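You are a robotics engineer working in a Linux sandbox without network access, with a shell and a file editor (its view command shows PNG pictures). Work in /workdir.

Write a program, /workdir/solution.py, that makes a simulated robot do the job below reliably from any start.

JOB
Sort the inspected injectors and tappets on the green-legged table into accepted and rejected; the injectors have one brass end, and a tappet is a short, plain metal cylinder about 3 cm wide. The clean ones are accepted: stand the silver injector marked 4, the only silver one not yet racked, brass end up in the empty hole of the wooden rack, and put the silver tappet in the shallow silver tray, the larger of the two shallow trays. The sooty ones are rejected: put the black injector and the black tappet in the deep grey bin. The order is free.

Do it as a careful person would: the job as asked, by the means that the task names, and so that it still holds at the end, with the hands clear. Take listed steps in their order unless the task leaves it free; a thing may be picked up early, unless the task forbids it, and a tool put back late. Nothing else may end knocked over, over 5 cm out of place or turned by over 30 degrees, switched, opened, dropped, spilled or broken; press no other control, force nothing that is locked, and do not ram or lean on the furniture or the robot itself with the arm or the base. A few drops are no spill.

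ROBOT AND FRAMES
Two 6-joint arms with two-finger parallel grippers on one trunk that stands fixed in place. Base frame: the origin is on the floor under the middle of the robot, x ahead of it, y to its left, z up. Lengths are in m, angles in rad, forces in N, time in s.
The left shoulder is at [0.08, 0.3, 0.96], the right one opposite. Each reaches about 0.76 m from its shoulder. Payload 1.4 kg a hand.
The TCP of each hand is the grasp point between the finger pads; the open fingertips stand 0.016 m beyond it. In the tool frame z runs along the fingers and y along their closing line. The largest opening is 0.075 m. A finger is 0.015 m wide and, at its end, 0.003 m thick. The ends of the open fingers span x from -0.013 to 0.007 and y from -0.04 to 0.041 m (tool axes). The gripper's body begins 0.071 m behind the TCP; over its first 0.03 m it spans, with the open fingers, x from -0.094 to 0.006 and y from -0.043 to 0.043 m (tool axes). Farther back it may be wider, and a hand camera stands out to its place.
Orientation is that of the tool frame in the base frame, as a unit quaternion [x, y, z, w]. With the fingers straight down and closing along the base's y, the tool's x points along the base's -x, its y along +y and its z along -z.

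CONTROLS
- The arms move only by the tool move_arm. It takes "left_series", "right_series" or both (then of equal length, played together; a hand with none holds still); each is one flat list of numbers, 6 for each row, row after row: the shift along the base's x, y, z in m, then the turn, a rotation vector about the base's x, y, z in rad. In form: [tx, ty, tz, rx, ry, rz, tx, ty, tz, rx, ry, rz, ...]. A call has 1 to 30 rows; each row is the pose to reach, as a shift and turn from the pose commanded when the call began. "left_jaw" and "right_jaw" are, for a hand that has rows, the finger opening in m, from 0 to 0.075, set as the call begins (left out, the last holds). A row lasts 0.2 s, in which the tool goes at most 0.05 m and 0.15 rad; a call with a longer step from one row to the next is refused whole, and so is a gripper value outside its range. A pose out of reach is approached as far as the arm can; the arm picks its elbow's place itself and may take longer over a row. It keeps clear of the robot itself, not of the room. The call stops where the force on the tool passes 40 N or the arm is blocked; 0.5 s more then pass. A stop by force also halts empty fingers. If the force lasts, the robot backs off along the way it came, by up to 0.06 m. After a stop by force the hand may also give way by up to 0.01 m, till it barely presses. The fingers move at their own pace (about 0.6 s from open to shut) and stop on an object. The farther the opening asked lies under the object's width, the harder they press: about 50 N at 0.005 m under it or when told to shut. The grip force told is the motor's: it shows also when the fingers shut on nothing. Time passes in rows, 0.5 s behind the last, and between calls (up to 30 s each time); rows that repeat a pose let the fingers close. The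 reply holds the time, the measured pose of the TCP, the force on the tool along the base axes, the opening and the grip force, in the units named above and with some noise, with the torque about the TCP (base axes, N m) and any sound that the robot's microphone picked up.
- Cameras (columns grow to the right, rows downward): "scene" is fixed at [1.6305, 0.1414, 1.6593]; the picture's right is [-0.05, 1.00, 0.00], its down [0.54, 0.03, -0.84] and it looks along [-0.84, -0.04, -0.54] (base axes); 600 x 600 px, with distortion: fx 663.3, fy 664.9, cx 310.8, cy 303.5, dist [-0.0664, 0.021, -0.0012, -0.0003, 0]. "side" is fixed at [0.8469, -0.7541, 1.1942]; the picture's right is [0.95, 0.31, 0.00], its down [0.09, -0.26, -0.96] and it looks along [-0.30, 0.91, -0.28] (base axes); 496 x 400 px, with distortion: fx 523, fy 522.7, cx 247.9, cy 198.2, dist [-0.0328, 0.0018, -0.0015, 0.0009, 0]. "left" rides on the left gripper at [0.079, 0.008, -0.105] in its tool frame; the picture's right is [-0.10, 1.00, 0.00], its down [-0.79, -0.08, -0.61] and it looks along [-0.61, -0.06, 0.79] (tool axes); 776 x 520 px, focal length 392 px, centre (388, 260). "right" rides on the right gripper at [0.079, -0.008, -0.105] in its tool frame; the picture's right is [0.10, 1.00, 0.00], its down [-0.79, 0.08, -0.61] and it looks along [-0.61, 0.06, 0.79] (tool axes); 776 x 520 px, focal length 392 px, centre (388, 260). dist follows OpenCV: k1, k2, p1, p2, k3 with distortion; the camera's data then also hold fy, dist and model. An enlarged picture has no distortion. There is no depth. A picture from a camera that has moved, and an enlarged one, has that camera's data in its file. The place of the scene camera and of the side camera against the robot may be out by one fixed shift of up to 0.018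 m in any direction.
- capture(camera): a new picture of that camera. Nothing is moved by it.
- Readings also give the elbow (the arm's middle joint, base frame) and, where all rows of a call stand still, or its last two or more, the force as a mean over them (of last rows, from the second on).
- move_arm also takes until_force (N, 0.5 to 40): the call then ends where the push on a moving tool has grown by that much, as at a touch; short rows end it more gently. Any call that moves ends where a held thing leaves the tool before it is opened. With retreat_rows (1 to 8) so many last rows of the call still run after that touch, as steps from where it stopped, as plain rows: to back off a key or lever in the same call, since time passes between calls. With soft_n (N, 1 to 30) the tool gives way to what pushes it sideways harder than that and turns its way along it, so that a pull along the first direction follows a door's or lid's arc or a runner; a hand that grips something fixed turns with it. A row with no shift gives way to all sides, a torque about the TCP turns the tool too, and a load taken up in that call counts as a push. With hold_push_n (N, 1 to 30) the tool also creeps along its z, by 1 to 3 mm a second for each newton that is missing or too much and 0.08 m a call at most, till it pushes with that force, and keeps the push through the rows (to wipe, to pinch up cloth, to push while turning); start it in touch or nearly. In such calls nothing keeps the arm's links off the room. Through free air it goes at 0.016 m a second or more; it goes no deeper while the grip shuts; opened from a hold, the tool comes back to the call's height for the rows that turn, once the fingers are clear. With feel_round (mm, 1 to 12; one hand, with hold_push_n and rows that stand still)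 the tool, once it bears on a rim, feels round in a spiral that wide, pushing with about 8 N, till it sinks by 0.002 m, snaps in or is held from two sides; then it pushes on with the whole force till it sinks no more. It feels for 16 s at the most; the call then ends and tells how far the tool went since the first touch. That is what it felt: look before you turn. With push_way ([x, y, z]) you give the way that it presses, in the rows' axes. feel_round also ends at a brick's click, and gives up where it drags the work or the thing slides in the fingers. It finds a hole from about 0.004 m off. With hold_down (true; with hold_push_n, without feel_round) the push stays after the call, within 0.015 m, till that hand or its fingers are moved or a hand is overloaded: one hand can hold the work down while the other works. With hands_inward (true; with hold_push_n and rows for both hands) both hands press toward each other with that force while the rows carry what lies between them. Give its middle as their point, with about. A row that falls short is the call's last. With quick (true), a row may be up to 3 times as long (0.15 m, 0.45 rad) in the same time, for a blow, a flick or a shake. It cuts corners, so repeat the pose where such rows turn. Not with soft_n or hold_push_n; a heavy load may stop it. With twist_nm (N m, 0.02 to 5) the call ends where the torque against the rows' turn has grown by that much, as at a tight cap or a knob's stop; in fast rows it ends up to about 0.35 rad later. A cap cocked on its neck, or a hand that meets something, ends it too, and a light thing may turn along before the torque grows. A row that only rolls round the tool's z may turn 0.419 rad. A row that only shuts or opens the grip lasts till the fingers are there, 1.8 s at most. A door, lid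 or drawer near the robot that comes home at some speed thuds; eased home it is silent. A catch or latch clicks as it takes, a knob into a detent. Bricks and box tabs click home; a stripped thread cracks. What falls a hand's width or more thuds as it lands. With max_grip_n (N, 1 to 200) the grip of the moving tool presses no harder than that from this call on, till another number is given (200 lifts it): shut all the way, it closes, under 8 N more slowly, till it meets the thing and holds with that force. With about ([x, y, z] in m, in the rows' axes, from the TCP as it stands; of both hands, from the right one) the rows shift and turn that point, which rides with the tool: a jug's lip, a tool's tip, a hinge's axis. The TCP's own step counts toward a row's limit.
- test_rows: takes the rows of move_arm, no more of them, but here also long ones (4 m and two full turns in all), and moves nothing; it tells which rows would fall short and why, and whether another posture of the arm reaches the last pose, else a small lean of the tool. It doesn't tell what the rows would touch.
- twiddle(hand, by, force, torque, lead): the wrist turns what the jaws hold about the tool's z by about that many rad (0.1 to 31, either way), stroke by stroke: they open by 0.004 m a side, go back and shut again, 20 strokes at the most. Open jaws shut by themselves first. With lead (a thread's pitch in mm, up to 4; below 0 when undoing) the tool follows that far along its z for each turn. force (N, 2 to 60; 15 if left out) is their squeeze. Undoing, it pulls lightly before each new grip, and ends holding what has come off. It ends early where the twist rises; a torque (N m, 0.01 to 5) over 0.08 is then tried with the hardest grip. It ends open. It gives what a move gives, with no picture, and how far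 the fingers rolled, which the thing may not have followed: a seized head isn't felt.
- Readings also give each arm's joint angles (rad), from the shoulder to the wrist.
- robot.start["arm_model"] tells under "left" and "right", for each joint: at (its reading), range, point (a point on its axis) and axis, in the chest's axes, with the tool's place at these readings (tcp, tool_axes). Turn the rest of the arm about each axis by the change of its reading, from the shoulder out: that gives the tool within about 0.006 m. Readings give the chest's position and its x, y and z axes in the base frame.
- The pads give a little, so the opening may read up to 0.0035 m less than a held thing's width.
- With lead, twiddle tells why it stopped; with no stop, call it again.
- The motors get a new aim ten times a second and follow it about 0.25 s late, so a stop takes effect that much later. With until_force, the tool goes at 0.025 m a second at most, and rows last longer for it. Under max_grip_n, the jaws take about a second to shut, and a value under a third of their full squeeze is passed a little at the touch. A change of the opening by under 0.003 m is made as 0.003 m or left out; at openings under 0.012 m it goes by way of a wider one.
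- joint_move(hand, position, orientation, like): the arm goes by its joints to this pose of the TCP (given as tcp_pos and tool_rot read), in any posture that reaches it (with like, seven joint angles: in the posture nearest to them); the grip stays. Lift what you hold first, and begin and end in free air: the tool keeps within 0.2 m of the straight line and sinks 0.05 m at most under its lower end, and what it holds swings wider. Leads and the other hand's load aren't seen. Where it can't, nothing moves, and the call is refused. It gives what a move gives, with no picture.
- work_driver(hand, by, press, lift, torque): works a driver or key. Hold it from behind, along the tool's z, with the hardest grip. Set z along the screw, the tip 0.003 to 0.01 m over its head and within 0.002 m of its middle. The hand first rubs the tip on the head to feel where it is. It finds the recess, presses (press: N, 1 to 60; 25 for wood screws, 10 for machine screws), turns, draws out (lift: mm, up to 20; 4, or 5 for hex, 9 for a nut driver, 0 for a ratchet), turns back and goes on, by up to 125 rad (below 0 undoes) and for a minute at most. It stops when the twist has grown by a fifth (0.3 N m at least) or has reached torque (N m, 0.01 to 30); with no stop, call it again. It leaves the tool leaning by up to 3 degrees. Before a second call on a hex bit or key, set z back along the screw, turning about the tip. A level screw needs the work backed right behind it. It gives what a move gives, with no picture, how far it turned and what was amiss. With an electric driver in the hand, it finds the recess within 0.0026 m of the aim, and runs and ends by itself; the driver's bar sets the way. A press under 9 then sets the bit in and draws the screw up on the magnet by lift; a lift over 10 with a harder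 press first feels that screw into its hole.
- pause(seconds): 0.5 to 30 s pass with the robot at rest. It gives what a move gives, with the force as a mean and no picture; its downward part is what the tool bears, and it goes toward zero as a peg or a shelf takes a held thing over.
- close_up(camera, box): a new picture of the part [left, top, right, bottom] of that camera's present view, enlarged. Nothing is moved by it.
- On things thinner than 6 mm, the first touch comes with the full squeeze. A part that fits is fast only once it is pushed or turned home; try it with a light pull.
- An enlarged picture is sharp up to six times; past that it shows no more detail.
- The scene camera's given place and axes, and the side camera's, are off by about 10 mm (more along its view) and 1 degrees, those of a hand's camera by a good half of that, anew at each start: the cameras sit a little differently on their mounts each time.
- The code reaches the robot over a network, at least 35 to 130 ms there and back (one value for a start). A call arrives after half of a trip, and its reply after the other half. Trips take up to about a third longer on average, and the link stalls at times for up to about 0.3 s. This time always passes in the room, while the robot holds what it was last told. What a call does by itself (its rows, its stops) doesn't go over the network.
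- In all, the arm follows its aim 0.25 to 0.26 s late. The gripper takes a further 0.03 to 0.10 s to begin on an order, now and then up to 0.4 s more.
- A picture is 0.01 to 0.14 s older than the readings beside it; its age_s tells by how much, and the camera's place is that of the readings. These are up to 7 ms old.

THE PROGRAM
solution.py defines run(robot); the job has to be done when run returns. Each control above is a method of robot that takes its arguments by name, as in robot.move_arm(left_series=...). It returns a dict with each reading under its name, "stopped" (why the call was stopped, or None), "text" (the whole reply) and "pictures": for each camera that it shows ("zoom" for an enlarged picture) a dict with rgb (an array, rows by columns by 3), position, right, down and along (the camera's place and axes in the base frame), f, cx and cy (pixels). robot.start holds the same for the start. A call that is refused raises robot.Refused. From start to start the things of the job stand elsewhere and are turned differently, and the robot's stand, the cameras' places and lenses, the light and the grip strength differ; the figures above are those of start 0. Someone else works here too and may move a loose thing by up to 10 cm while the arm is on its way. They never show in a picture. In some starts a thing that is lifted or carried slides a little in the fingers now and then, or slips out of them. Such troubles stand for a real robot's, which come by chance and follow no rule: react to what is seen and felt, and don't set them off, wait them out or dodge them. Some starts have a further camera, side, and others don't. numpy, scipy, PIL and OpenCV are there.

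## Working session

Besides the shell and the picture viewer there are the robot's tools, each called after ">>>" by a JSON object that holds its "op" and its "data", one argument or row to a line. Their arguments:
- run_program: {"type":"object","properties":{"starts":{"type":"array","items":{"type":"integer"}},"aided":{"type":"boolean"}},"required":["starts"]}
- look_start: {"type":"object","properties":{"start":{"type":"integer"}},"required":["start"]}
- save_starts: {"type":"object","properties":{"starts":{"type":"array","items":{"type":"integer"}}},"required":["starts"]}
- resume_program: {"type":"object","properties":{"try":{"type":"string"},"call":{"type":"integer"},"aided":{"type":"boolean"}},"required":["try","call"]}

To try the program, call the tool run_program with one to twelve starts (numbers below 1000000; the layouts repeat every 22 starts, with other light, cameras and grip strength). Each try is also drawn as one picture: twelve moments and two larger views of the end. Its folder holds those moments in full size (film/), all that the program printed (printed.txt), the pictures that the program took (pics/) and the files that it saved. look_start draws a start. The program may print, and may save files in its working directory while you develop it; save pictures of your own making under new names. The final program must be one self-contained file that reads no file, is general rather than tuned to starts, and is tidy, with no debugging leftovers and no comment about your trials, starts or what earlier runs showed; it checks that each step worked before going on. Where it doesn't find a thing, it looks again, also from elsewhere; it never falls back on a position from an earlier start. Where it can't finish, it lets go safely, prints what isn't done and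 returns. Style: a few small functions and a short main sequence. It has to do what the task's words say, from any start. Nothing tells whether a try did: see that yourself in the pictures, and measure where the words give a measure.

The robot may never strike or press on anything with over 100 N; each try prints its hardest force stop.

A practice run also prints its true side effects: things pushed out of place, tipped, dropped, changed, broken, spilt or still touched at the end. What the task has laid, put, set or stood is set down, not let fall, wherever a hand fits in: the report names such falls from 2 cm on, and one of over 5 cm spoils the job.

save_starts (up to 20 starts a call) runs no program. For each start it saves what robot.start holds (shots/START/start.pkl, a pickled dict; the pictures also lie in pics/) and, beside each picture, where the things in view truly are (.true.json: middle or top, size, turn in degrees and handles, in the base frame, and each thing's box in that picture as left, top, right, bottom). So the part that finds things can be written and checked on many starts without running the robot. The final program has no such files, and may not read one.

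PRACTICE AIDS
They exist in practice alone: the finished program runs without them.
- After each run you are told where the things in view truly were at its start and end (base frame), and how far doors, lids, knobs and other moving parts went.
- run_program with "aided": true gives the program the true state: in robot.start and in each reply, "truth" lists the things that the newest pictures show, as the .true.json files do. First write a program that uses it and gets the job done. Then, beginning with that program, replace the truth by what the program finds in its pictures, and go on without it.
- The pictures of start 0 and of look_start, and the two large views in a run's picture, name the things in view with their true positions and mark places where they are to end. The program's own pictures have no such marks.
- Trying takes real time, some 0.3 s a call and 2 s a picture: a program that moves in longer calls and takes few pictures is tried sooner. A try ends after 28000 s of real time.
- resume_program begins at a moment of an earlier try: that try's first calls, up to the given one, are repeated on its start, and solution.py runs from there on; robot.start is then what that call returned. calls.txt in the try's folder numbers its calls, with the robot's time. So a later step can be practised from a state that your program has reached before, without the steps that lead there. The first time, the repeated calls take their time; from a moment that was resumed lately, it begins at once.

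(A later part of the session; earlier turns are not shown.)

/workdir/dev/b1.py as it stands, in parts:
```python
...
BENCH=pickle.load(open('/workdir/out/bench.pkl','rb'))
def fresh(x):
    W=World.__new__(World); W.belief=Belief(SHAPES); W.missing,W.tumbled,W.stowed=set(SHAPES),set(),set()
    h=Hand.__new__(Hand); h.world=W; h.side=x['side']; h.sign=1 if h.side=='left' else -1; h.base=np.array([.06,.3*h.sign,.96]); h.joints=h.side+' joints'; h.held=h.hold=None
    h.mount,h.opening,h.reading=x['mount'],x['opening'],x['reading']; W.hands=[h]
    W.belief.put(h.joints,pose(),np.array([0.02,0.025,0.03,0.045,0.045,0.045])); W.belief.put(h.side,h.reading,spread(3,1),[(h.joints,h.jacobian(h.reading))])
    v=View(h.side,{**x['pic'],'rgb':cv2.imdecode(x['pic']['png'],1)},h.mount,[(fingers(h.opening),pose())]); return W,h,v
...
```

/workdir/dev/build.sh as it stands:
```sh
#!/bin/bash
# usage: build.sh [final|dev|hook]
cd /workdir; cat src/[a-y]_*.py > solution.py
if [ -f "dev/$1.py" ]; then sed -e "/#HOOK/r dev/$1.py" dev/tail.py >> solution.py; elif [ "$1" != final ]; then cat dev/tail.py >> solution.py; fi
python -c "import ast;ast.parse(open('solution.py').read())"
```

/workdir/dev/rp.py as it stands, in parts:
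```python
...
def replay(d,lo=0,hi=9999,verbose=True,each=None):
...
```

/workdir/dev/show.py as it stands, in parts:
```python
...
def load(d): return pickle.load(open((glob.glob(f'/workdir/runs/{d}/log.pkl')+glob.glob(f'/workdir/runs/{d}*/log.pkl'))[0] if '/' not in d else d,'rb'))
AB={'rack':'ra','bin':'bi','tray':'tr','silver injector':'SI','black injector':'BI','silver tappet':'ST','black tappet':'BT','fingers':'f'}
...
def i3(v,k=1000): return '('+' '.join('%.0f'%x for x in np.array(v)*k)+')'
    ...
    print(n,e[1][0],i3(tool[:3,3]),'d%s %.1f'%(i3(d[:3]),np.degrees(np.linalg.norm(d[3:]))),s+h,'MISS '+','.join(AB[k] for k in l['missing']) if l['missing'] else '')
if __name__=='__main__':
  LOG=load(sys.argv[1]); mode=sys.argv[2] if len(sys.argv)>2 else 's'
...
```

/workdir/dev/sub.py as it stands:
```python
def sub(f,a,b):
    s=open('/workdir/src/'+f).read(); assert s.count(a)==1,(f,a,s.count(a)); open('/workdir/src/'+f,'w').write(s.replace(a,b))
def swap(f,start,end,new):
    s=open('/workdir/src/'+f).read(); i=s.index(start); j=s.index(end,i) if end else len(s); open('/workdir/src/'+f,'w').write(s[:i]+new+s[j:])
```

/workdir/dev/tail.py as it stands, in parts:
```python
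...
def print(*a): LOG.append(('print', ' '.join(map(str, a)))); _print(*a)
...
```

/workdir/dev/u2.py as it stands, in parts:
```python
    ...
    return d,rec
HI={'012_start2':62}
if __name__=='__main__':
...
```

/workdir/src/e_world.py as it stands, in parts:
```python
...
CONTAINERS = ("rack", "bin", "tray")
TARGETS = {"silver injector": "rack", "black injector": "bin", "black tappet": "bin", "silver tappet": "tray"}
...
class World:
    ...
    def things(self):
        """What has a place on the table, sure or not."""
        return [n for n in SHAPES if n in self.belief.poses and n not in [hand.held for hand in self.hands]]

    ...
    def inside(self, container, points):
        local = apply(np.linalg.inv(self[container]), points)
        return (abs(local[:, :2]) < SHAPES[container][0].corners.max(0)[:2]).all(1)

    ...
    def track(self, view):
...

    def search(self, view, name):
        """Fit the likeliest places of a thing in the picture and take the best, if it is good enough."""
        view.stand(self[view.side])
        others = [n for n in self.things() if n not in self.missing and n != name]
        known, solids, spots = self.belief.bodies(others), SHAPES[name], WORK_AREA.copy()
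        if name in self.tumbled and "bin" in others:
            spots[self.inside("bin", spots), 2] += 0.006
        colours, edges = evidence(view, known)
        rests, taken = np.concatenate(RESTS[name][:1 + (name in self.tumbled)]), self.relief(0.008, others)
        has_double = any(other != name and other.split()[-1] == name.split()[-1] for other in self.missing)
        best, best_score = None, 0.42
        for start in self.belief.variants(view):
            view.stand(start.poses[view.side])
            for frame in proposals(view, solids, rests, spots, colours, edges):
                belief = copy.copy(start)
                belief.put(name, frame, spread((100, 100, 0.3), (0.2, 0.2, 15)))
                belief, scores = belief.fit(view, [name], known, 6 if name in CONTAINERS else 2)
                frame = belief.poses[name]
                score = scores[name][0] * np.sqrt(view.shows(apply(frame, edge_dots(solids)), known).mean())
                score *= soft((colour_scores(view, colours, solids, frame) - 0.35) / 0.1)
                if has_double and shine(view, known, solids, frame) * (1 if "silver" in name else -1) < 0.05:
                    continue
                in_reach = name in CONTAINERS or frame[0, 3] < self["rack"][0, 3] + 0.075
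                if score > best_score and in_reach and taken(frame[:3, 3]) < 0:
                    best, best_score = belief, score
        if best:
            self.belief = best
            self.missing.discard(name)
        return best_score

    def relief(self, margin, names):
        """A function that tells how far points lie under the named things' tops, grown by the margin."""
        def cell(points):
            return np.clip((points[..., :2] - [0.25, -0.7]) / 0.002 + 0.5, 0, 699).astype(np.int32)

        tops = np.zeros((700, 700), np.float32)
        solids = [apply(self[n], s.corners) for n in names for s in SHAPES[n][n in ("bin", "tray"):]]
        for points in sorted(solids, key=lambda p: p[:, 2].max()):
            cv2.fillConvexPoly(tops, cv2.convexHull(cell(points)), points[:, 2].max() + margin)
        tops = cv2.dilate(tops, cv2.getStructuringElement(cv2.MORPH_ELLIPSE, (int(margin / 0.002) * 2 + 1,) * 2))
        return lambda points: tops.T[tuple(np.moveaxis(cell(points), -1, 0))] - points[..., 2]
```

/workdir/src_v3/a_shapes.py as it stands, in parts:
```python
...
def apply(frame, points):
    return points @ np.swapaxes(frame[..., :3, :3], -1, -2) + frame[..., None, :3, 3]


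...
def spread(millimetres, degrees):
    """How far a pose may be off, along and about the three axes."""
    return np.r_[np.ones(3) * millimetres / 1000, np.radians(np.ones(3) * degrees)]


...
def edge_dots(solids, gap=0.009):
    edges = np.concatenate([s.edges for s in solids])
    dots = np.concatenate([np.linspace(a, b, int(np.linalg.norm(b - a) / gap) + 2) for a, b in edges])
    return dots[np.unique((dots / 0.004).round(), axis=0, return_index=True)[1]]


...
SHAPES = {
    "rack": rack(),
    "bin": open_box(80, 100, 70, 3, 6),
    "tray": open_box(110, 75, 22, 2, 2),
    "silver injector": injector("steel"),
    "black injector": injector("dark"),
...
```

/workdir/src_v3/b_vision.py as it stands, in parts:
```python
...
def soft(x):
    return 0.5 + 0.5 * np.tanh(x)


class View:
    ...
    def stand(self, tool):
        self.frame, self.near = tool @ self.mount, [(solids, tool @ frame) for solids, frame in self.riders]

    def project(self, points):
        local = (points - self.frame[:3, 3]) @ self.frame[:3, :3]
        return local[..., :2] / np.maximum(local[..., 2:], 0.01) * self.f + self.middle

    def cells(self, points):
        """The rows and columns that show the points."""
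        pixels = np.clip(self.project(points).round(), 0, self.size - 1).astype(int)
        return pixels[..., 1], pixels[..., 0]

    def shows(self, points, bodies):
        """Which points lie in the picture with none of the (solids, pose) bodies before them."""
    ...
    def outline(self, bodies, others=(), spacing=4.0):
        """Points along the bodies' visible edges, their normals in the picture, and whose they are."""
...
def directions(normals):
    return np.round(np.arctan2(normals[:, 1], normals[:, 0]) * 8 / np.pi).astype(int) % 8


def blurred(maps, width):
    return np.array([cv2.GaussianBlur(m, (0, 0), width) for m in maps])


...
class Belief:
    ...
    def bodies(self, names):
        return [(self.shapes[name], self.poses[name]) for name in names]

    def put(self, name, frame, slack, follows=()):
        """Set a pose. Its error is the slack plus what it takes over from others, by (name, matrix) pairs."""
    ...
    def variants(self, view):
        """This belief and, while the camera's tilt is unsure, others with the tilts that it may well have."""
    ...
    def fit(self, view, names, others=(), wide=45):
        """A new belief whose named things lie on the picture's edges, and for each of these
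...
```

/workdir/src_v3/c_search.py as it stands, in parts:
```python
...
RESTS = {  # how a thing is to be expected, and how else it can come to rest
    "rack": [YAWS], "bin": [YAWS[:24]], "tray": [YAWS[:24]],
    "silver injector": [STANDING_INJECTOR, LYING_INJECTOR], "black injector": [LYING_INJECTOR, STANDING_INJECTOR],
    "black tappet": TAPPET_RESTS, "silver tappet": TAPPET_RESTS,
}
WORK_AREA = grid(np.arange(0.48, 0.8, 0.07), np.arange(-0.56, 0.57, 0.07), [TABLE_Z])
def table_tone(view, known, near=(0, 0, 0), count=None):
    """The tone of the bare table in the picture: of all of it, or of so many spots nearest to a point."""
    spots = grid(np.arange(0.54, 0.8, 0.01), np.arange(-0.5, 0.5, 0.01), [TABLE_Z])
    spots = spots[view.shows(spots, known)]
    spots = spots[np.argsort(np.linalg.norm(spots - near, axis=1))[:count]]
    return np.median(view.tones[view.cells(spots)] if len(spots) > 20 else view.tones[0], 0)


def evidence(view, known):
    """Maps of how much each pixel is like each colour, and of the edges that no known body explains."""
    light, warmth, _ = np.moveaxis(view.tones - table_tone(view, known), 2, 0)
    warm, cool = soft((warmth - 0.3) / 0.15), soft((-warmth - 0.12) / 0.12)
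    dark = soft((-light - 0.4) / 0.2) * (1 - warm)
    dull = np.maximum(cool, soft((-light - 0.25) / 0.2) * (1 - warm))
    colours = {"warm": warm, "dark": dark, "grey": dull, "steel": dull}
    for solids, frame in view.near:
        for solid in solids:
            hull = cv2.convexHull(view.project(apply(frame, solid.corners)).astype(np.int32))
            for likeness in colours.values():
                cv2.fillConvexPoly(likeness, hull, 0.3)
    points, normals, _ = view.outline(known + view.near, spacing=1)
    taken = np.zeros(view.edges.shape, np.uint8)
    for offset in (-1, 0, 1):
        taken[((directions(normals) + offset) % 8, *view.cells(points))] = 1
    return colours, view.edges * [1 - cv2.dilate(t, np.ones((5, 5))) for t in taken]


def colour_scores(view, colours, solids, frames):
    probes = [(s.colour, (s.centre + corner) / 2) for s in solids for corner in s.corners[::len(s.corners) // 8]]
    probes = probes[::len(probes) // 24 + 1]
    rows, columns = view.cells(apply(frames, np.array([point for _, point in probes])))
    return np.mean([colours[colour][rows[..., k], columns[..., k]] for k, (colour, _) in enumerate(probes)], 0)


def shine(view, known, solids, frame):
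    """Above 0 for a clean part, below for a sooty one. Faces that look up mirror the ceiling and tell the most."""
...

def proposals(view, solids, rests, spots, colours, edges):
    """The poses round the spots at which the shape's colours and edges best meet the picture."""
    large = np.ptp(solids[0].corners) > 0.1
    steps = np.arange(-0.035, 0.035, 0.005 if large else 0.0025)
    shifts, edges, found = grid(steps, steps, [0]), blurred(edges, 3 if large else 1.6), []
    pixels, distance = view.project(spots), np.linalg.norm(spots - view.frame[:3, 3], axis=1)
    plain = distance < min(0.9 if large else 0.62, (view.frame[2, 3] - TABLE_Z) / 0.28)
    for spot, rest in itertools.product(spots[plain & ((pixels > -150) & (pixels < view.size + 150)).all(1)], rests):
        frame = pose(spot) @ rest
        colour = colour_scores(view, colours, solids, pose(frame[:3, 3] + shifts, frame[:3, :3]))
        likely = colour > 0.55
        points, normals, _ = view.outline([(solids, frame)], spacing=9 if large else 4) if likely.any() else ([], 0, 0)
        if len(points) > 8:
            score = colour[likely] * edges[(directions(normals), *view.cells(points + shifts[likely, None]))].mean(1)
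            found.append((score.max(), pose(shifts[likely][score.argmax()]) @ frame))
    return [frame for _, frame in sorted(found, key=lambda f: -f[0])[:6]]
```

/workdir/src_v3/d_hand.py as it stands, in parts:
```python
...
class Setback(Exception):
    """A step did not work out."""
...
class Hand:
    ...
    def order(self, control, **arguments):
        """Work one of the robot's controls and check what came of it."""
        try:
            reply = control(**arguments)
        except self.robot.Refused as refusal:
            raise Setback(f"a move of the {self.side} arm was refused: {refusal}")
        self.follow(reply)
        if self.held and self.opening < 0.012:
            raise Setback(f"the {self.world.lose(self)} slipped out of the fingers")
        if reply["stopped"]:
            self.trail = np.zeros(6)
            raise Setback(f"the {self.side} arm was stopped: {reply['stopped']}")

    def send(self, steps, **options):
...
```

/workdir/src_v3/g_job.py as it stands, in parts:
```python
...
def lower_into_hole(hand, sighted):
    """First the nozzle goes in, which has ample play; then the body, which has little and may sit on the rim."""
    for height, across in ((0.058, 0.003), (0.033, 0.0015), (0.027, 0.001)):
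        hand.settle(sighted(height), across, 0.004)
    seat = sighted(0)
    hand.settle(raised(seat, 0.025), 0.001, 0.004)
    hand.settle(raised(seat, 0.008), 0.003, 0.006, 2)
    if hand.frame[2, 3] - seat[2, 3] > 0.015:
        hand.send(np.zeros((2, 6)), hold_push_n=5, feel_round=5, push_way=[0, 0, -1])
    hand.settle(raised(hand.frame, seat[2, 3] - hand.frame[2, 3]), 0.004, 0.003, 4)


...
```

```bash
cd /workdir/dev; cat > u3.py <<'E'
"part candidates with containers known: old score against the score on unexplained edges"
from b1 import *
def one(x):
    W,h,v=fresh(x); W.belief.put(h.side,x['tool'],spread(.7,.15))
    for n in CONTAINERS: W.belief.put(n,x['T'][n],spread((2,2,.2),(.1,.1,.5))); W.missing.discard(n)
    W.track(v); v.stand(W[h.side]); others=list(CONTAINERS); known=W.belief.bodies(others); colours,edges=evidence(v,known); out=[]; taken=W.relief(.008,others); t0=W.relief(0,others)
    for name in TARGETS:
        solids=SHAPES[name]; v.stand(W[h.side])
        for frame in proposals(v,solids,np.concatenate(RESTS[name]),WORK_AREA,colours,edges):
            b=copy.copy(W.belief); b.put(name,frame,spread((100,100,.3),(.2,.2,15))); b,sc=b.fit(v,[name],known,2); F=b.poses[name]
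            k=np.sqrt(v.shows(apply(F,edge_dots(solids)),known).mean())*soft((colour_scores(v,colours,solids,F)-.35)/.1)
            p,nn,_=v.outline([(solids,F)],known)
            new=edges[(directions(nn),*v.cells(p))].mean() if len(p) else 0
            d={m:np.linalg.norm(F[:3,3]-x['T'][m][:3,3]) for m in TARGETS if m.split()[1]==name.split()[1]}
            near=min(np.linalg.norm(F[:2,3]-x['T'][m][:2,3]) for m in TARGETS)
            ok=F[0,3]<W['rack'][0,3]+.075 and taken(F[:3,3])<0
            out.append(dict(s=x['s'],side=x['side'],k=x['k'],name=name,old=sc[name][0]*k,new=new*k,length=sc[name][1],true=min(d.values())<.012,near=near,ok=ok,F=F,over=t0(apply(F,edge_dots(solids))).max(),sh=shine(v,known,solids,F)))
    return out
if __name__=='__main__':
    R=sum(Pool(2).map(one,BENCH),[]); pickle.dump(R,open('/workdir/out/u3.pkl','wb'))
E
time python u3.py; python - <<'E'
from show import *
R=pickle.load(open('/workdir/out/u3.pkl','rb'))
for name in TARGETS:
    best={}
    for r in R:
        if r['name']==name and r['true'] and r['ok'] and r['sh']*(1 if 'silver' in name else -1)>.05:
            key=(r['s'],r['side'],r['k'])
            if r['old']>best.get(key,{'old':0})['old']: best[key]=r
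    print(name,len(best),'true old',i3(np.percentile([r['old'] for r in best.values()],[5,15,30,50]),100),'new',i3(np.percentile([r['new'] for r in best.values()],[5,15,30,50]),100),'n>.42',sum(r['old']>.42 for r in best.values()),sum(r['new']>.42 for r in best.values()),sum(r['new']>.40 for r in best.values()))
    F=sorted([r for r in R if r['name']==name and not r['true'] and r['ok']],key=lambda r:-r['old'])[:9]
    for r in F: print('    false',r['s'],r['side'][0],r['k'],'%d -> %d len %d near %d over %d'%(r['old']*100,r['new']*100,r['length'],r['near']*1000,r['over']*1000),i3(r['F'][:3,3]),'%.2f sh %.2f'%(r['F'][2,2],r['sh']))
E
```

```text
silver injector 65 true old (40 45 48 53) new (41 45 48 54) n>.42 59 59 63
    false 10 r 0 39 -> 38 len 104 near 57 over 69 (634 -43 864) 0.08 sh -0.24
    false 15 r 1 38 -> 40 len 93 near 60 over -849 (599 -33 864) 0.08 sh -0.44
    false 15 r 3 36 -> 37 len 86 near 61 over -849 (606 -46 864) 0.08 sh -0.30
    false 8 r 0 36 -> 42 len 104 near 61 over -5 (627 3 864) 0.08 sh -0.46
    false 8 r 0 36 -> 45 len 104 near 60 over -4 (628 1 864) 0.08 sh -0.43
    false 2 r 3 36 -> 39 len 85 near 179 over -849 (455 254 864) 0.08 sh -0.51
    false 7 r 3 35 -> 41 len 99 near 56 over -849 (559 -53 864) 0.08 sh -0.47
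    false 13 r 3 34 -> 40 len 92 near 59 over -849 (597 -56 864) 0.08 sh -0.43
    false 9 r 0 34 -> 39 len 92 near 61 over 73 (652 8 864) 0.08 sh -0.28
black injector 28 true old (44 48 53 56) new (47 54 57 60) n>.42 27 27 27
    false 10 r 0 39 -> 38 len 104 near 57 over 69 (634 -43 864) 0.08 sh -0.24
    false 15 r 1 38 -> 40 len 93 near 60 over -849 (599 -33 864) 0.08 sh -0.44
    false 15 r 3 36 -> 37 len 86 near 61 over -849 (606 -46 864) 0.08 sh -0.30
    false 2 r 3 36 -> 37 len 99 near 163 over -849 (455 230 864) 0.08 sh -0.50
    false 2 r 3 36 -> 39 len 85 near 179 over -849 (455 254 864) 0.08 sh -0.51
    false 8 r 0 35 -> 43 len 104 near 60 over -5 (626 3 864) 0.08 sh -0.46
    false 7 r 3 35 -> 41 len 99 near 56 over -849 (559 -53 864) 0.08 sh -0.47
    false 13 r 1 34 -> 41 len 97 near 60 over -849 (592 -40 864) 0.08 sh -0.46
    false 13 r 3 34 -> 40 len 92 near 59 over -849 (597 -56 864) 0.08 sh -0.43
black tappet 39 true old (43 64 76 79) new (44 70 80 82) n>.42 38 38 38
    false 8 r 0 57 -> 65 len 74 near 37 over -849 (607 -11 865) 0.00 sh -0.45
    false 15 l 0 50 -> 48 len 83 near 4 over -849 (528 -156 865) 0.00 sh 0.08
    false 5 l 3 49 -> 48 len 54 near 68 over -849 (612 -183 865) 0.00 sh -0.07
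    false 15 l 1 48 -> 43 len 72 near 6 over -849 (528 -154 865) 0.00 sh 0.09
    false 12 l 1 48 -> 51 len 84 near 7 over -849 (549 -169 865) -0.00 sh 0.30
    false 10 r 0 46 -> 51 len 79 near 32 over -849 (611 -54 865) -0.00 sh -0.04
    false 14 r 3 46 -> 49 len 67 near 23 over -850 (541 -176 865) -0.00 sh 0.02
    false 12 l 1 45 -> 54 len 85 near 8 over -849 (548 -169 865) 0.00 sh 0.29
    false 15 l 0 45 -> 47 len 88 near 5 over -849 (528 -155 865) 0.00 sh 0.09
silver tappet 57 true old (50 57 62 65) new (51 59 62 66) n>.42 56 56 56
    false 14 r 3 46 -> 51 len 106 near 22 over -850 (541 -176 865) 0.00 sh -0.01
    false 14 r 3 45 -> 49 len 101 near 22 over -849 (541 -177 865) 0.00 sh -0.01
    false 14 r 3 45 -> 49 len 101 near 22 over -849 (541 -177 865) 0.00 sh -0.01
    false 12 l 3 40 -> 47 len 116 near 13 over -849 (543 -166 865) 0.00 sh -0.11
    false 13 l 3 39 -> 44 len 113 near 11 over -849 (555 -171 865) 0.00 sh 0.20
    false 9 l 3 39 -> 51 len 133 near 9 over -849 (534 -145 865) 0.00 sh 0.11
    false 13 l 3 39 -> 47 len 116 near 12 over -849 (555 -170 865) 0.00 sh 0.17
    false 14 r 1 38 -> 46 len 111 near 27 over -850 (537 -179 865) 0.00 sh -0.01
    false 8 r 0 38 -> 49 len 120 near 37 over -849 (607 -11 865) 0.00 sh -0.38
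real	9m28.138s
user	18m21.367s
sys	0m1.267s
```

```bash
cd /workdir/dev; python - <<'E'
from sub import *
swap('e_world.py','    def search(self, view, name):','    def relief(','''    def search(self, view, name):
        """Fit the likeliest places of a thing in the picture and take the best, if it is good enough."""
        view.stand(self[view.side])
        others = [n for n in self.things() if n not in self.missing and n != name]
        known, solids, spots = self.belief.bodies(others), SHAPES[name], WORK_AREA.copy()
        if name in self.tumbled and "bin" in others:
            spots[self.inside("bin", spots), 2] += 0.006
        colours, view = likeness(view, known), unexplained(view, known)
        rests, taken = np.concatenate(RESTS[name][:1 + (name in self.tumbled)]), self.relief(0.008, others)
        has_double = any(other != name and other.split()[-1] == name.split()[-1] for other in self.missing)
        best, best_score = None, 0.47 if "tappet" in name else 0.42
        for start in self.belief.variants(view):
            view.stand(start.poses[view.side])
            for frame in proposals(view, solids, rests, spots, colours):
                belief = copy.copy(start)
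                belief.put(name, frame, spread((100, 100, 0.3), (0.2, 0.2, 15)))
                belief, scores = belief.fit(view, [name], known, 6 if name in CONTAINERS else 2)
                frame = belief.poses[name]
                score = scores[name][0] * np.sqrt(view.shows(apply(frame, edge_dots(solids)), known).mean())
                score *= soft((colour_scores(view, colours, solids, frame) - 0.35) / 0.1)
                if has_double and shine(view, known, solids, frame) * (1 if "silver" in name else -1) < 0.05:
                    continue
                in_reach = name in CONTAINERS or frame[0, 3] < self["rack"][0, 3] + 0.075
                if score > best_score and in_reach and taken(frame[:3, 3]) < 0:
                    best, best_score = belief, score
        if best:
            self.belief = best
            self.missing.discard(name)
        return best_score

''')
swap('c_search.py','def evidence(view, known):','def colour_scores(','''def likeness(view, known):
    """Maps of how much each pixel is like each colour."""
    light, warmth, _ = np.moveaxis(view.tones - table_tone(view, known), 2, 0)
    warm, cool = soft((warmth - 0.3) / 0.15), soft((-warmth - 0.12) / 0.12)
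    dark = soft((-light - 0.4) / 0.2) * (1 - warm)
    dull = np.maximum(cool, soft((-light - 0.25) / 0.2) * (1 - warm))
    for solids, frame in view.near:
        for solid, colour in itertools.product(solids, (warm, dark, dull)):
            cv2.fillConvexPoly(colour, cv2.convexHull(view.project(apply(frame, solid.corners)).astype(np.int32)), 0.3)
    return {"warm": warm, "dark": dark, "grey": dull, "steel": dull}


def unexplained(view, known):
    """The view without the edges that known bodies account for."""
    points, normals, _ = view.outline(known + view.near, spacing=1)
    taken, rest = np.zeros(view.edges.shape, np.uint8), copy.copy(view)
    for offset in (-1, 0, 1):
        taken[((directions(normals) + offset) % 8, *view.cells(points))] = 1
    rest.edges = view.edges * [1 - cv2.dilate(t, np.ones((5, 5))) for t in taken]
    return rest


''')
sub('c_search.py','def proposals(view, solids, rests, spots, colours, edges):','def proposals(view, solids, rests, spots, colours):')
sub('c_search.py','blurred(edges, 3 if large','blurred(view.edges, 3 if large')
sub('d_hand.py','''        if reply["stopped"]:
            self.trail = np.zeros(6)
            raise Setback(f"the {self.side} arm was stopped: {reply['stopped']}")''','''        if reply["stopped"]:
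            self.trail = np.zeros(6)
            if "feel_round" not in arguments:
                raise Setback(f"the {self.side} arm was stopped: {reply['stopped']}")''')
sub('g_job.py','feel_round=5','feel_round=3')
E
python - <<'E'
from rp import *
W,out=replay('012_start2',0,12)
print({AB[n]:i3(W[n][:3,3]) for n in W.things()})
E
time python b4.py
```

```text
3 r (449 -165 1099) d(0 0 0) 0.0  MISS BI
6 l (454 164 1104) d(-6 4 -4) 3.2 ra66/519 bi60/516 tr77/336 SI42/105 ST61/145 MISS BI
8 r (460 -161 1106) d(-0 -1 -0) 0.2 ra61/434 bi63/567 tr68/267 SI58/115 ST66/146 MISS BI
10 l (461 160 1112) d(-1 -0 -0) 0.2 ra65/540 bi61/538 tr85/212 SI46/111 ST59/86 MISS BI
12 r (403 -209 1096) d(1 1 1) 1.2 ra60/390 bi64/449 tr66/162 SI61/96 ST68/127 BT86/80 
{'ra': '(683 51 850)', 'bi': '(707 -155 850)', 'tr': '(654 365 850)', 'SI': '(583 -39 919)', 'BI': '(550 -271 864)', 'ST': '(576 125 863)', 'BT': '(586 -344 862)'}
 2 r[ra54 bi63 tr53 ST64]l[SI42]r[BI60 BT82]l[]r[]l[]r[]l[] maxerr 3 35s
 5 r[ra58 bi55 tr51 SI43 ST64]l[]r[BI53 BT78]l[]r[]l[]r[]l[] maxerr 3 32s
 7 r[ra60 bi63 tr55]l[SI50]r[BI64 BT77]l[ST67]r[]l[]r[]l[] maxerr 2 35s
 8 r[ra58 bi69 tr62 SI66]l[BI54 ST60]r[BT85]l[]r[]l[]r[]l[] maxerr 2 31s
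 9 r[ra53 bi64 tr60 SI43]l[]r[BI58 BT84]l[ST71]r[]l[]r[]l[] maxerr 4 34s
10 r[ra55 bi64 tr60 SI50]l[BI60 ST52]r[BT82]l[]r[]l[]r[]l[] maxerr 3 30s
12 r[ra46 bi62 tr48 BI58]l[SI51]r[BT83]l[ST68]r[]l[]r[]l[] maxerr 3 25s
13 r[ra58 bi59 tr44 SI55 ST54]l[BI65]r[BT82]l[]r[]l[]r[]l[] maxerr 3 25s
14 r[ra58 bi68 tr60 SI63 BI45 BT56]l[]r[]l[ST64]r[]l[]r[]l[] maxerr 2 26s
15 r[ra58 bi60 tr46 SI47 ST69]l[BI52]r[BT79]l[]r[]l[]r[]l[] maxerr 3 29s
17 r[ra54 bi60]l[tr49 BI57 ST62]r[BT84]l[]r[SI51]l[]r[]l[] maxerr 3 27s
19 r[ra56 bi58 tr64 BI47 BT85]l[SI53 ST70]r[]l[]r[]l[]r[]l[] maxerr 5 23s
real	3m1.249s
user	5m49.666s
sys	0m3.355s
```

```bash
cd /workdir; dev/build.sh dev; wc -l solution.py
```

```text
1131 solution.py
```

>>> {"op": "run_program", "data": {
  "starts": [100,101,102,103,104,105,106,107,108,109,110,111]
}}

```text
start 100: the program ran to its end; ended at 291 s after 142 calls; force stops 0; side effects: none; picture: runs/013_start100/film.png
truly, at the start (base frame, m): diesel injector middle [0.595, -0.051, 0.902], turned 40.0 degrees; injector rack fourth hole top [0.69, -0.017, 0.855], turned -90.0 degrees; bucket tappet middle [0.542, 0.24, 0.862], turned 92.0 degrees; tappet tray middle [0.72, 0.28, 0.861], turned -90.0 degrees; sooty injector middle [0.547, -0.161, 0.864], turned -75.0 degrees; parts bin middle [0.715, -0.15, 0.885], turned -180.0 degrees; sooty tappet middle [0.563, -0.38, 0.862], turned 122.0 degrees; diesel injector middle [0.69, 0.127, 0.908], turned 180.0 degrees; diesel injector middle [0.69, 0.079, 0.908], turned -180.0 degrees; injector rack middle [0.69, 0.055, 0.875], turned -90.0 degrees; diesel injector middle [0.69, 0.031, 0.908], turned -180.0 degrees
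truly, at the end (base frame, m): diesel injector middle [0.689, -0.018, 0.908], turned 32.0 degrees; injector rack fourth hole top [0.69, -0.017, 0.855], turned -90.0 degrees; bucket tappet middle [0.711, 0.283, 0.865], turned 87.0 degrees; tappet tray middle [0.72, 0.28, 0.861], turned -90.0 degrees; sooty injector middle [0.715, -0.157, 0.867], turned -170.0 degrees; parts bin middle [0.715, -0.15, 0.885], turned -180.0 degrees; sooty tappet middle [0.711, -0.107, 0.865], turned 143.0 degrees; diesel injector middle [0.69, 0.127, 0.908], turned 180.0 degrees; diesel injector middle [0.69, 0.079, 0.908], turned 180.0 degrees; diesel injector middle [0.69, 0.031, 0.908], turned 180.0 degrees; injector rack middle [0.69, 0.055, 0.875], turned -90.0 degrees; m-ten bolt middle [0.83, 0.17, 0.868], turned -90.0 degrees; m-ten bolt middle [0.83, 0.125, 0.868], turned -90.0 degrees; spanner middle [0.84, -0.082, 0.853], turned -78.0 degrees
silver injector: in the rack
black injector: in the bin
black tappet: in the bin
silver tappet: in the tray

start 101: the program ran to its end; ended at 259 s after 126 calls; force stops 0; side effects: none; picture: runs/013_start101/film.png
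truly, at the start (base frame, m): diesel injector middle [0.54, -0.071, 0.902], turned 57.0 degrees; injector rack fourth hole top [0.69, -0.067, 0.855], turned -90.0 degrees; bucket tappet middle [0.645, 0.157, 0.862], turned -10.0 degrees; tappet tray middle [0.604, 0.322, 0.861], turned 31.0 degrees; sooty injector middle [0.557, -0.164, 0.864], turned -69.0 degrees; parts bin middle [0.715, -0.2, 0.885], turned -180.0 degrees; sooty tappet middle [0.526, -0.395, 0.862], turned -99.0 degrees; diesel injector middle [0.69, 0.077, 0.908], turned 180.0 degrees; diesel injector middle [0.69, 0.029, 0.908], turned -180.0 degrees; diesel injector middle [0.69, -0.019, 0.908], turned -180.0 degrees; injector rack middle [0.69, 0.005, 0.875], turned -90.0 degrees
truly, at the end (base frame, m): diesel injector middle [0.688, -0.068, 0.909], turned 37.0 degrees; injector rack fourth hole top [0.69, -0.067, 0.855], turned -90.0 degrees; bucket tappet middle [0.603, 0.327, 0.865], turned 49.0 degrees; tappet tray middle [0.604, 0.322, 0.861], turned 31.0 degrees; sooty injector middle [0.705, -0.245, 0.866], turned -1.0 degrees; parts bin middle [0.715, -0.2, 0.885], turned 180.0 degrees; sooty tappet middle [0.724, -0.183, 0.865], turned -89.0 degrees; diesel injector middle [0.69, 0.077, 0.908], turned 180.0 degrees; diesel injector middle [0.69, 0.029, 0.908], turned 180.0 degrees; diesel injector middle [0.69, -0.019, 0.908], turned 180.0 degrees; injector rack middle [0.69, 0.005, 0.875], turned -90.0 degrees; m-ten bolt middle [0.83, 0.12, 0.868], turned -90.0 degrees; m-ten bolt middle [0.83, 0.075, 0.868], turned -90.0 degrees
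silver injector: in the rack
black injector: in the bin
black tappet: in the bin
silver tappet: in the tray

start 102: the program ran to its end; ended at 280 s after 135 calls; force stops 0; side effects: none; picture: runs/013_start102/film.png
truly, at the start (base frame, m): diesel injector middle [0.582, -0.031, 0.902], turned -14.0 degrees; injector rack fourth hole top [0.69, -0.017, 0.855], turned -90.0 degrees; bucket tappet middle [0.507, 0.305, 0.862], turned -82.0 degrees; tappet tray middle [0.72, 0.28, 0.861], turned -90.0 degrees; sooty injector middle [0.548, -0.173, 0.864], turned -14.0 degrees; parts bin middle [0.715, -0.15, 0.885], turned -180.0 degrees; sooty tappet middle [0.61, -0.314, 0.862], turned 156.0 degrees; diesel injector middle [0.69, 0.127, 0.908], turned 180.0 degrees; diesel injector middle [0.69, 0.079, 0.908], turned -180.0 degrees; injector rack middle [0.69, 0.055, 0.875], turned -90.0 degrees; diesel injector middle [0.69, 0.031, 0.908], turned -180.0 degrees
truly, at the end (base frame, m): diesel injector middle [0.689, -0.018, 0.908], turned -55.0 degrees; injector rack fourth hole top [0.69, -0.017, 0.855], turned -90.0 degrees; bucket tappet middle [0.711, 0.273, 0.865], turned -82.0 degrees; tappet tray middle [0.72, 0.28, 0.861], turned -90.0 degrees; sooty injector middle [0.724, -0.179, 0.867], turned -2.0 degrees; parts bin middle [0.715, -0.15, 0.885], turned -180.0 degrees; sooty tappet middle [0.734, -0.124, 0.865], turned -163.0 degrees; diesel injector middle [0.69, 0.127, 0.908], turned 180.0 degrees; diesel injector middle [0.69, 0.079, 0.908], turned 180.0 degrees; diesel injector middle [0.69, 0.031, 0.908], turned 180.0 degrees; injector rack middle [0.69, 0.055, 0.875], turned -90.0 degrees; m-ten bolt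 middle [0.83, 0.17, 0.868], turned -90.0 degrees; m-ten bolt middle [0.83, 0.125, 0.868], turned -90.0 degrees
the black tappet is not where it was
silver injector: in the rack
black injector: in the bin
black tappet: in the bin
silver tappet: in the tray

start 103: the program ran to its end; ended at 255 s after 134 calls; force stops 0; side effects: none; picture: runs/013_start103/film.png
truly, at the start (base frame, m): diesel injector middle [0.547, -0.063, 0.902], turned -88.0 degrees; injector rack fourth hole top [0.69, -0.067, 0.855], turned -90.0 degrees; bucket tappet middle [0.608, 0.073, 0.862], turned 1.0 degrees; tappet tray middle [0.644, 0.309, 0.861], turned -97.0 degrees; sooty injector middle [0.537, -0.148, 0.864], turned -131.0 degrees; parts bin middle [0.715, -0.2, 0.885], turned -180.0 degrees; sooty tappet middle [0.565, -0.369, 0.862], turned 25.0 degrees; diesel injector middle [0.69, 0.077, 0.908], turned 180.0 degrees; diesel injector middle [0.69, 0.029, 0.908], turned -180.0 degrees; diesel injector middle [0.69, -0.019, 0.908], turned -180.0 degrees; injector rack middle [0.69, 0.005, 0.875], turned -90.0 degrees
truly, at the end (base frame, m): diesel injector middle [0.689, -0.067, 0.908], turned -107.0 degrees; injector rack fourth hole top [0.69, -0.067, 0.855], turned -90.0 degrees; bucket tappet middle [0.641, 0.312, 0.865], turned 45.0 degrees; tappet tray middle [0.644, 0.309, 0.861], turned -97.0 degrees; sooty injector middle [0.718, -0.196, 0.867], turned -173.0 degrees; parts bin middle [0.715, -0.2, 0.885], turned -180.0 degrees; sooty tappet middle [0.739, -0.252, 0.865], turned 92.0 degrees; diesel injector middle [0.69, 0.077, 0.908], turned 180.0 degrees; diesel injector middle [0.69, 0.029, 0.908], turned 180.0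 degrees; diesel injector middle [0.69, -0.019, 0.908], turned 180.0 degrees; injector rack middle [0.69, 0.005, 0.875], turned -90.0 degrees; m-ten bolt middle [0.83, 0.12, 0.868], turned -90.0 degrees; m-ten bolt middle [0.83, 0.075, 0.868], turned -90.0 degrees
the black tappet has slid in the fingers
silver injector: in the rack
black injector: in the bin
black tappet: in the bin
silver tappet: in the tray

start 104: the program ran to its end; ended at 262 s after 127 calls; force stops 0; side effects: none; picture: runs/013_start104/film.png
truly, at the start (base frame, m): diesel injector middle [0.509, -0.044, 0.902], turned -126.0 degrees; injector rack fourth hole top [0.69, -0.017, 0.855], turned -90.0 degrees; bucket tappet middle [0.605, 0.18, 0.862], turned 86.0 degrees; tappet tray middle [0.661, 0.375, 0.861], turned 69.0 degrees; sooty injector middle [0.538, -0.149, 0.864], turned -58.0 degrees; parts bin middle [0.715, -0.15, 0.885], turned -180.0 degrees; sooty tappet middle [0.559, -0.341, 0.862], turned -176.0 degrees; diesel injector middle [0.69, 0.127, 0.908], turned 180.0 degrees; diesel injector middle [0.69, 0.079, 0.908], turned -180.0 degrees; injector rack middle [0.69, 0.055, 0.875], turned -90.0 degrees; diesel injector middle [0.69, 0.031, 0.908], turned -180.0 degrees
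truly, at the end (base frame, m): diesel injector middle [0.688, -0.017, 0.908], turned -179.0 degrees; injector rack fourth hole top [0.689, -0.017, 0.855], turned -90.0 degrees; bucket tappet middle [0.654, 0.37, 0.865], turned 106.0 degrees; tappet tray middle [0.661, 0.375, 0.861], turned 69.0 degrees; sooty injector middle [0.706, -0.156, 0.866], turned 6.0 degrees; parts bin middle [0.715, -0.15, 0.885], turned -180.0 degrees; sooty tappet middle [0.719, -0.106, 0.865], turned -162.0 degrees; diesel injector middle [0.69, 0.127, 0.908], turned 180.0 degrees; diesel injector middle [0.689, 0.079, 0.908], turned 180.0 degrees; diesel injector middle [0.689, 0.031, 0.908], turned 180.0 degrees; injector rack middle [0.689, 0.055, 0.875], turned -90.0 degrees; m-ten bolt middle [0.83, 0.17, 0.868], turned -90.0 degrees; m-ten bolt middle [0.83, 0.125, 0.868], turned -90.0 degrees
silver injector: in the rack
black injector: in the bin
black tappet: in the bin
silver tappet: in the tray

start 105: the program ran to its end; ended at 249 s after 122 calls; force stops 0; side effects: none; picture: runs/013_start105/film.png
truly, at the start (base frame, m): diesel injector middle [0.597, -0.084, 0.902], turned 98.0 degrees; injector rack fourth hole top [0.69, -0.067, 0.855], turned -90.0 degrees; bucket tappet middle [0.591, 0.048, 0.862], turned -8.0 degrees; tappet tray middle [0.625, 0.335, 0.861], turned -136.0 degrees; sooty injector middle [0.545, -0.068, 0.864], turned 83.0 degrees; parts bin middle [0.715, -0.2, 0.885], turned -180.0 degrees; sooty tappet middle [0.536, -0.388, 0.862], turned 2.0 degrees; diesel injector middle [0.69, 0.077, 0.908], turned 180.0 degrees; diesel injector middle [0.69, 0.029, 0.908], turned -180.0 degrees; diesel injector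 middle [0.69, -0.019, 0.908], turned -180.0 degrees; injector rack middle [0.69, 0.005, 0.875], turned -90.0 degrees
truly, at the end (base frame, m): diesel injector middle [0.689, -0.066, 0.908], turned 99.0 degrees; injector rack fourth hole top [0.69, -0.067, 0.855], turned -90.0 degrees; bucket tappet middle [0.627, 0.334, 0.865], turned 8.0 degrees; tappet tray middle [0.625, 0.335, 0.861], turned -136.0 degrees; sooty injector middle [0.713, -0.222, 0.867], turned -9.0 degrees; parts bin middle [0.715, -0.2, 0.885], turned -180.0 degrees; sooty tappet middle [0.718, -0.161, 0.865], turned 32.0 degrees; diesel injector middle [0.69, 0.077, 0.908], turned 180.0 degrees; diesel injector middle [0.69, 0.029, 0.908], turned 180.0 degrees; diesel injector middle [0.69, -0.019, 0.908], turned 180.0 degrees; injector rack middle [0.69, 0.005, 0.875], turned -90.0 degrees; m-ten bolt middle [0.83, 0.12, 0.868], turned -90.0 degrees
silver injector: in the rack
black injector: in the bin
black tappet: in the bin
silver tappet: in the tray

start 106: the program ran to its end; ended at 260 s after 126 calls; force stops 0; side effects: none; picture: runs/013_start106/film.png
truly, at the start (base frame, m): diesel injector middle [0.55, -0.126, 0.902], turned -44.0 degrees; injector rack fourth hole top [0.69, -0.067, 0.855], turned -90.0 degrees; bucket tappet middle [0.576, 0.281, 0.862], turned -88.0 degrees; tappet tray middle [0.72, 0.23, 0.861], turned -90.0 degrees; sooty injector middle [0.554, -0.183, 0.864], turned 11.0 degrees; parts bin middle [0.715, -0.2, 0.885], turned -180.0 degrees; sooty tappet middle [0.599, -0.408, 0.862], turned 152.0 degrees; diesel injector middle [0.69, 0.077, 0.908], turned 180.0 degrees; diesel injector middle [0.69, 0.029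, 0.908], turned -180.0 degrees; diesel injector middle [0.69, -0.019, 0.908], turned -180.0 degrees; injector rack middle [0.69, 0.005, 0.875], turned -90.0 degrees
truly, at the end (base frame, m): diesel injector middle [0.689, -0.067, 0.908], turned -57.0 degrees; injector rack fourth hole top [0.69, -0.067, 0.855], turned -90.0 degrees; bucket tappet middle [0.705, 0.239, 0.865], turned -97.0 degrees; tappet tray middle [0.72, 0.23, 0.861], turned -90.0 degrees; sooty injector middle [0.702, -0.234, 0.867], turned -5.0 degrees; parts bin middle [0.715, -0.2, 0.885], turned -180.0 degrees; sooty tappet middle [0.73, -0.163, 0.865], turned 163.0 degrees; diesel injector middle [0.69, 0.077, 0.908], turned 180.0 degrees; diesel injector middle [0.69, 0.029, 0.908], turned 180.0 degrees; diesel injector middle [0.69, -0.019, 0.908], turned 180.0 degrees; injector rack middle [0.69, 0.005, 0.875], turned -90.0 degrees; m-ten bolt middle [0.83, 0.12, 0.868], turned -90.0 degrees; m-ten bolt middle [0.83, 0.075, 0.868], turned -90.0 degrees
the black tappet has slid in the fingers
silver injector: in the rack
black injector: in the bin
black tappet: in the bin
silver tappet: in the tray

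start 107: the program ran to its end; ended at 287 s after 143 calls; force stops 0; side effects: none; picture: runs/013_start107/film.png
truly, at the start (base frame, m): diesel injector middle [0.642, -0.096, 0.902], turned 47.0 degrees; injector rack fourth hole top [0.74, -0.067, 0.855], turned -90.0 degrees; bucket tappet middle [0.659, 0.257, 0.862], turned 147.0 degrees; tappet tray middle [0.77, 0.23, 0.861], turned -90.0 degrees; sooty injector middle [0.592, -0.245, 0.864], turned -169.0 degrees; parts bin middle [0.765, -0.2, 0.885], turned -180.0 degrees; sooty tappet middle [0.627, -0.348, 0.862], turned 155.0 degrees; diesel injector middle [0.74, 0.077, 0.908], turned 180.0 degrees; diesel injector middle [0.74, 0.029, 0.908], turned -180.0 degrees; diesel injector middle [0.74, -0.019, 0.908], turned -180.0 degrees
truly, at the end (base frame, m): diesel injector middle [0.741, -0.069, 0.908], turned 30.0 degrees; injector rack fourth hole top [0.74, -0.067, 0.855], turned -90.0 degrees; bucket tappet middle [0.732, 0.207, 0.865], turned 145.0 degrees; tappet tray middle [0.77, 0.23, 0.861], turned -90.0 degrees; sooty injector middle [0.808, -0.202, 0.864], turned 165.0 degrees; parts bin middle [0.784, -0.253, 0.885], turned 180.0 degrees; sooty tappet middle [0.802, -0.286, 0.865], turned 154.0 degrees; diesel injector middle [0.74, 0.077, 0.908], turned 180.0 degrees; diesel injector middle [0.74, 0.029, 0.908], turned 180.0 degrees; diesel injector middle [0.74, -0.019, 0.908], turned 180.0 degrees; injector rack middle [0.74, 0.005, 0.875], turned -90.0 degrees
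the rack is not where it was
the tray is not where it was
silver injector: in the rack
black injector: in the bin
black tappet: in the bin
silver tappet: in the tray

start 108: the program ran to its end; ended at 301 s after 150 calls; force stops 0; side effects: none; picture: runs/013_start108/film.png
truly, at the start (base frame, m): diesel injector middle [0.51, -0.106, 0.902], turned -46.0 degrees; injector rack fourth hole top [0.69, -0.017, 0.855], turned -90.0 degrees; bucket tappet middle [0.626, 0.127, 0.862], turned 83.0 degrees; tappet tray middle [0.695, 0.34, 0.861], turned -84.0 degrees; sooty injector middle [0.58, -0.176, 0.864], turned -106.0 degrees; parts bin middle [0.715, -0.15, 0.885], turned -180.0 degrees; sooty tappet middle [0.566, -0.336, 0.862], turned 62.0 degrees; diesel injector middle [0.69, 0.127, 0.908], turned 180.0 degrees; diesel injector middle [0.69, 0.079, 0.908], turned -180.0 degrees; injector rack middle [0.69, 0.055, 0.875], turned -90.0 degrees; diesel injector middle [0.69, 0.031, 0.908], turned -180.0 degrees
truly, at the end (base frame, m): diesel injector middle [0.69, -0.017, 0.908], turned -51.0 degrees; injector rack fourth hole top [0.69, -0.017, 0.855], turned -90.0 degrees; bucket tappet middle [0.689, 0.343, 0.865], turned 107.0 degrees; tappet tray middle [0.695, 0.34, 0.861], turned -85.0 degrees; sooty injector middle [0.734, -0.142, 0.865], turned -177.0 degrees; parts bin middle [0.715, -0.15, 0.885], turned -180.0 degrees; sooty tappet middle [0.706, -0.19, 0.865], turned 71.0 degrees; diesel injector middle [0.69, 0.127, 0.908], turned 180.0 degrees; diesel injector middle [0.69, 0.079, 0.908], turned 180.0 degrees; diesel injector middle [0.69, 0.031, 0.908], turned 180.0 degrees; injector rack middle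 [0.69, 0.055, 0.875], turned -90.0 degrees; m-ten bolt middle [0.83, 0.17, 0.868], turned -90.0 degrees; m-ten bolt middle [0.83, 0.125, 0.868], turned -90.0 degrees
the black injector slipped out of the fingers
the black tappet has slid in the fingers
silver injector: in the rack
black injector: in the bin
black tappet: in the bin
silver tappet: in the tray

start 109: the program ran to its end; ended at 271 s after 129 calls; force stops 0; side effects: none; picture: runs/013_start109/film.png
truly, at the start (base frame, m): diesel injector middle [0.546, -0.073, 0.902], turned 5.0 degrees; injector rack fourth hole top [0.69, -0.067, 0.855], turned -90.0 degrees; bucket tappet middle [0.564, 0.243, 0.862], turned -121.0 degrees; tappet tray middle [0.72, 0.23, 0.861], turned -90.0 degrees; sooty injector middle [0.585, -0.207, 0.864], turned -63.0 degrees; parts bin middle [0.715, -0.2, 0.885], turned -180.0 degrees; sooty tappet middle [0.659, -0.401, 0.862], turned -16.0 degrees; diesel injector middle [0.69, 0.077, 0.908], turned 180.0 degrees; diesel injector middle [0.69, 0.029, 0.908], turned -180.0 degrees; diesel injector middle [0.69, -0.019, 0.908], turned -180.0 degrees; injector rack middle [0.69, 0.005, 0.875], turned -90.0 degrees
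truly, at the end (base frame, m): diesel injector middle [0.691, -0.069, 0.908], turned -24.0 degrees; injector rack fourth hole top [0.69, -0.067, 0.855], turned -90.0 degrees; bucket tappet middle [0.692, 0.232, 0.865], turned -122.0 degrees; tappet tray middle [0.72, 0.23, 0.861], turned -90.0 degrees; sooty injector middle [0.715, -0.19, 0.867], turned -3.0 degrees; parts bin middle [0.715, -0.2, 0.885], turned -180.0 degrees; sooty tappet middle [0.719, -0.249, 0.865], turned -23.0 degrees; diesel injector middle [0.69, 0.077, 0.908], turned 180.0 degrees; diesel injector middle [0.69, 0.029, 0.908], turned 180.0 degrees; diesel injector middle [0.69, -0.019, 0.908], turned 180.0 degrees; injector rack middle [0.69, 0.005, 0.875], turned -90.0 degrees; m-ten bolt middle [0.83, 0.12, 0.868], turned -90.0 degrees
silver injector: in the rack
black injector: in the bin
black tappet: in the bin
silver tappet: in the tray

start 110: the program ran to its end; ended at 263 s after 126 calls; force stops 0; side effects: none; picture: runs/013_start110/film.png
truly, at the start (base frame, m): diesel injector middle [0.53, -0.097, 0.902], turned -2.0 degrees; injector rack fourth hole top [0.69, -0.017, 0.855], turned -90.0 degrees; bucket tappet middle [0.616, 0.189, 0.862], turned -135.0 degrees; tappet tray middle [0.654, 0.36, 0.861], turned -141.0 degrees; sooty injector middle [0.527, -0.181, 0.864], turned 61.0 degrees; parts bin middle [0.715, -0.15, 0.885], turned -180.0 degrees; sooty tappet middle [0.633, -0.292, 0.862], turned -170.0 degrees; diesel injector middle [0.69, 0.127, 0.908], turned 180.0 degrees; diesel injector middle [0.69, 0.079, 0.908], turned -180.0 degrees; injector rack middle [0.69, 0.055, 0.875], turned -90.0 degrees; diesel injector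 middle [0.69, 0.031, 0.908], turned -180.0 degrees
truly, at the end (base frame, m): diesel injector middle [0.688, -0.018, 0.908], turned -28.0 degrees; injector rack fourth hole top [0.69, -0.017, 0.855], turned -90.0 degrees; bucket tappet middle [0.644, 0.352, 0.865], turned -96.0 degrees; tappet tray middle [0.654, 0.36, 0.861], turned -141.0 degrees; sooty injector middle [0.703, -0.141, 0.867], turned 6.0 degrees; parts bin middle [0.715, -0.15, 0.885], turned 180.0 degrees; sooty tappet middle [0.694, -0.196, 0.865], turned 144.0 degrees; diesel injector middle [0.69, 0.127, 0.908], turned 180.0 degrees; diesel injector middle [0.69, 0.079, 0.908], turned 180.0 degrees; diesel injector middle [0.69, 0.031, 0.908], turned 180.0 degrees; injector rack middle [0.69, 0.055, 0.875], turned -90.0 degrees
silver injector: in the rack
black injector: in the bin
black tappet: in the bin
silver tappet: in the tray

start 111: the program ran to its end; ended at 260 s after 120 calls; force stops 0; side effects: none; picture: runs/013_start111/film.png
truly, at the start (base frame, m): diesel injector middle [0.603, -0.101, 0.902], turned -109.0 degrees; injector rack fourth hole top [0.69, -0.067, 0.855], turned -90.0 degrees; bucket tappet middle [0.557, 0.199, 0.862], turned -14.0 degrees; tappet tray middle [0.72, 0.23, 0.861], turned -90.0 degrees; sooty injector middle [0.538, -0.171, 0.864], turned 153.0 degrees; parts bin middle [0.715, -0.2, 0.885], turned -180.0 degrees; sooty tappet middle [0.544, -0.34, 0.862], turned -18.0 degrees; diesel injector middle [0.69, 0.077, 0.908], turned 180.0 degrees; diesel injector middle [0.69, 0.029, 0.908], turned -180.0 degrees; diesel injector middle [0.69, -0.019, 0.908], turned -180.0 degrees; injector rack middle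 [0.69, 0.005, 0.875], turned -90.0 degrees
truly, at the end (base frame, m): diesel injector middle [0.689, -0.069, 0.909], turned -114.0 degrees; injector rack fourth hole top [0.69, -0.067, 0.855], turned -90.0 degrees; bucket tappet middle [0.696, 0.235, 0.865], turned -2.0 degrees; tappet tray middle [0.72, 0.23, 0.861], turned -90.0 degrees; sooty injector middle [0.708, -0.227, 0.867], turned -177.0 degrees; parts bin middle [0.715, -0.2, 0.885], turned 180.0 degrees; sooty tappet middle [0.72, -0.172, 0.865], turned -24.0 degrees; diesel injector middle [0.69, 0.077, 0.908], turned 180.0 degrees; diesel injector middle [0.69, -0.019, 0.908], turned 180.0 degrees; diesel injector middle [0.69, 0.029, 0.908], turned 180.0 degrees; injector rack middle [0.69, 0.005, 0.875], turned -90.0 degrees
silver injector: in the rack
black injector: in the bin
black tappet: in the bin
silver tappet: in the tray
```

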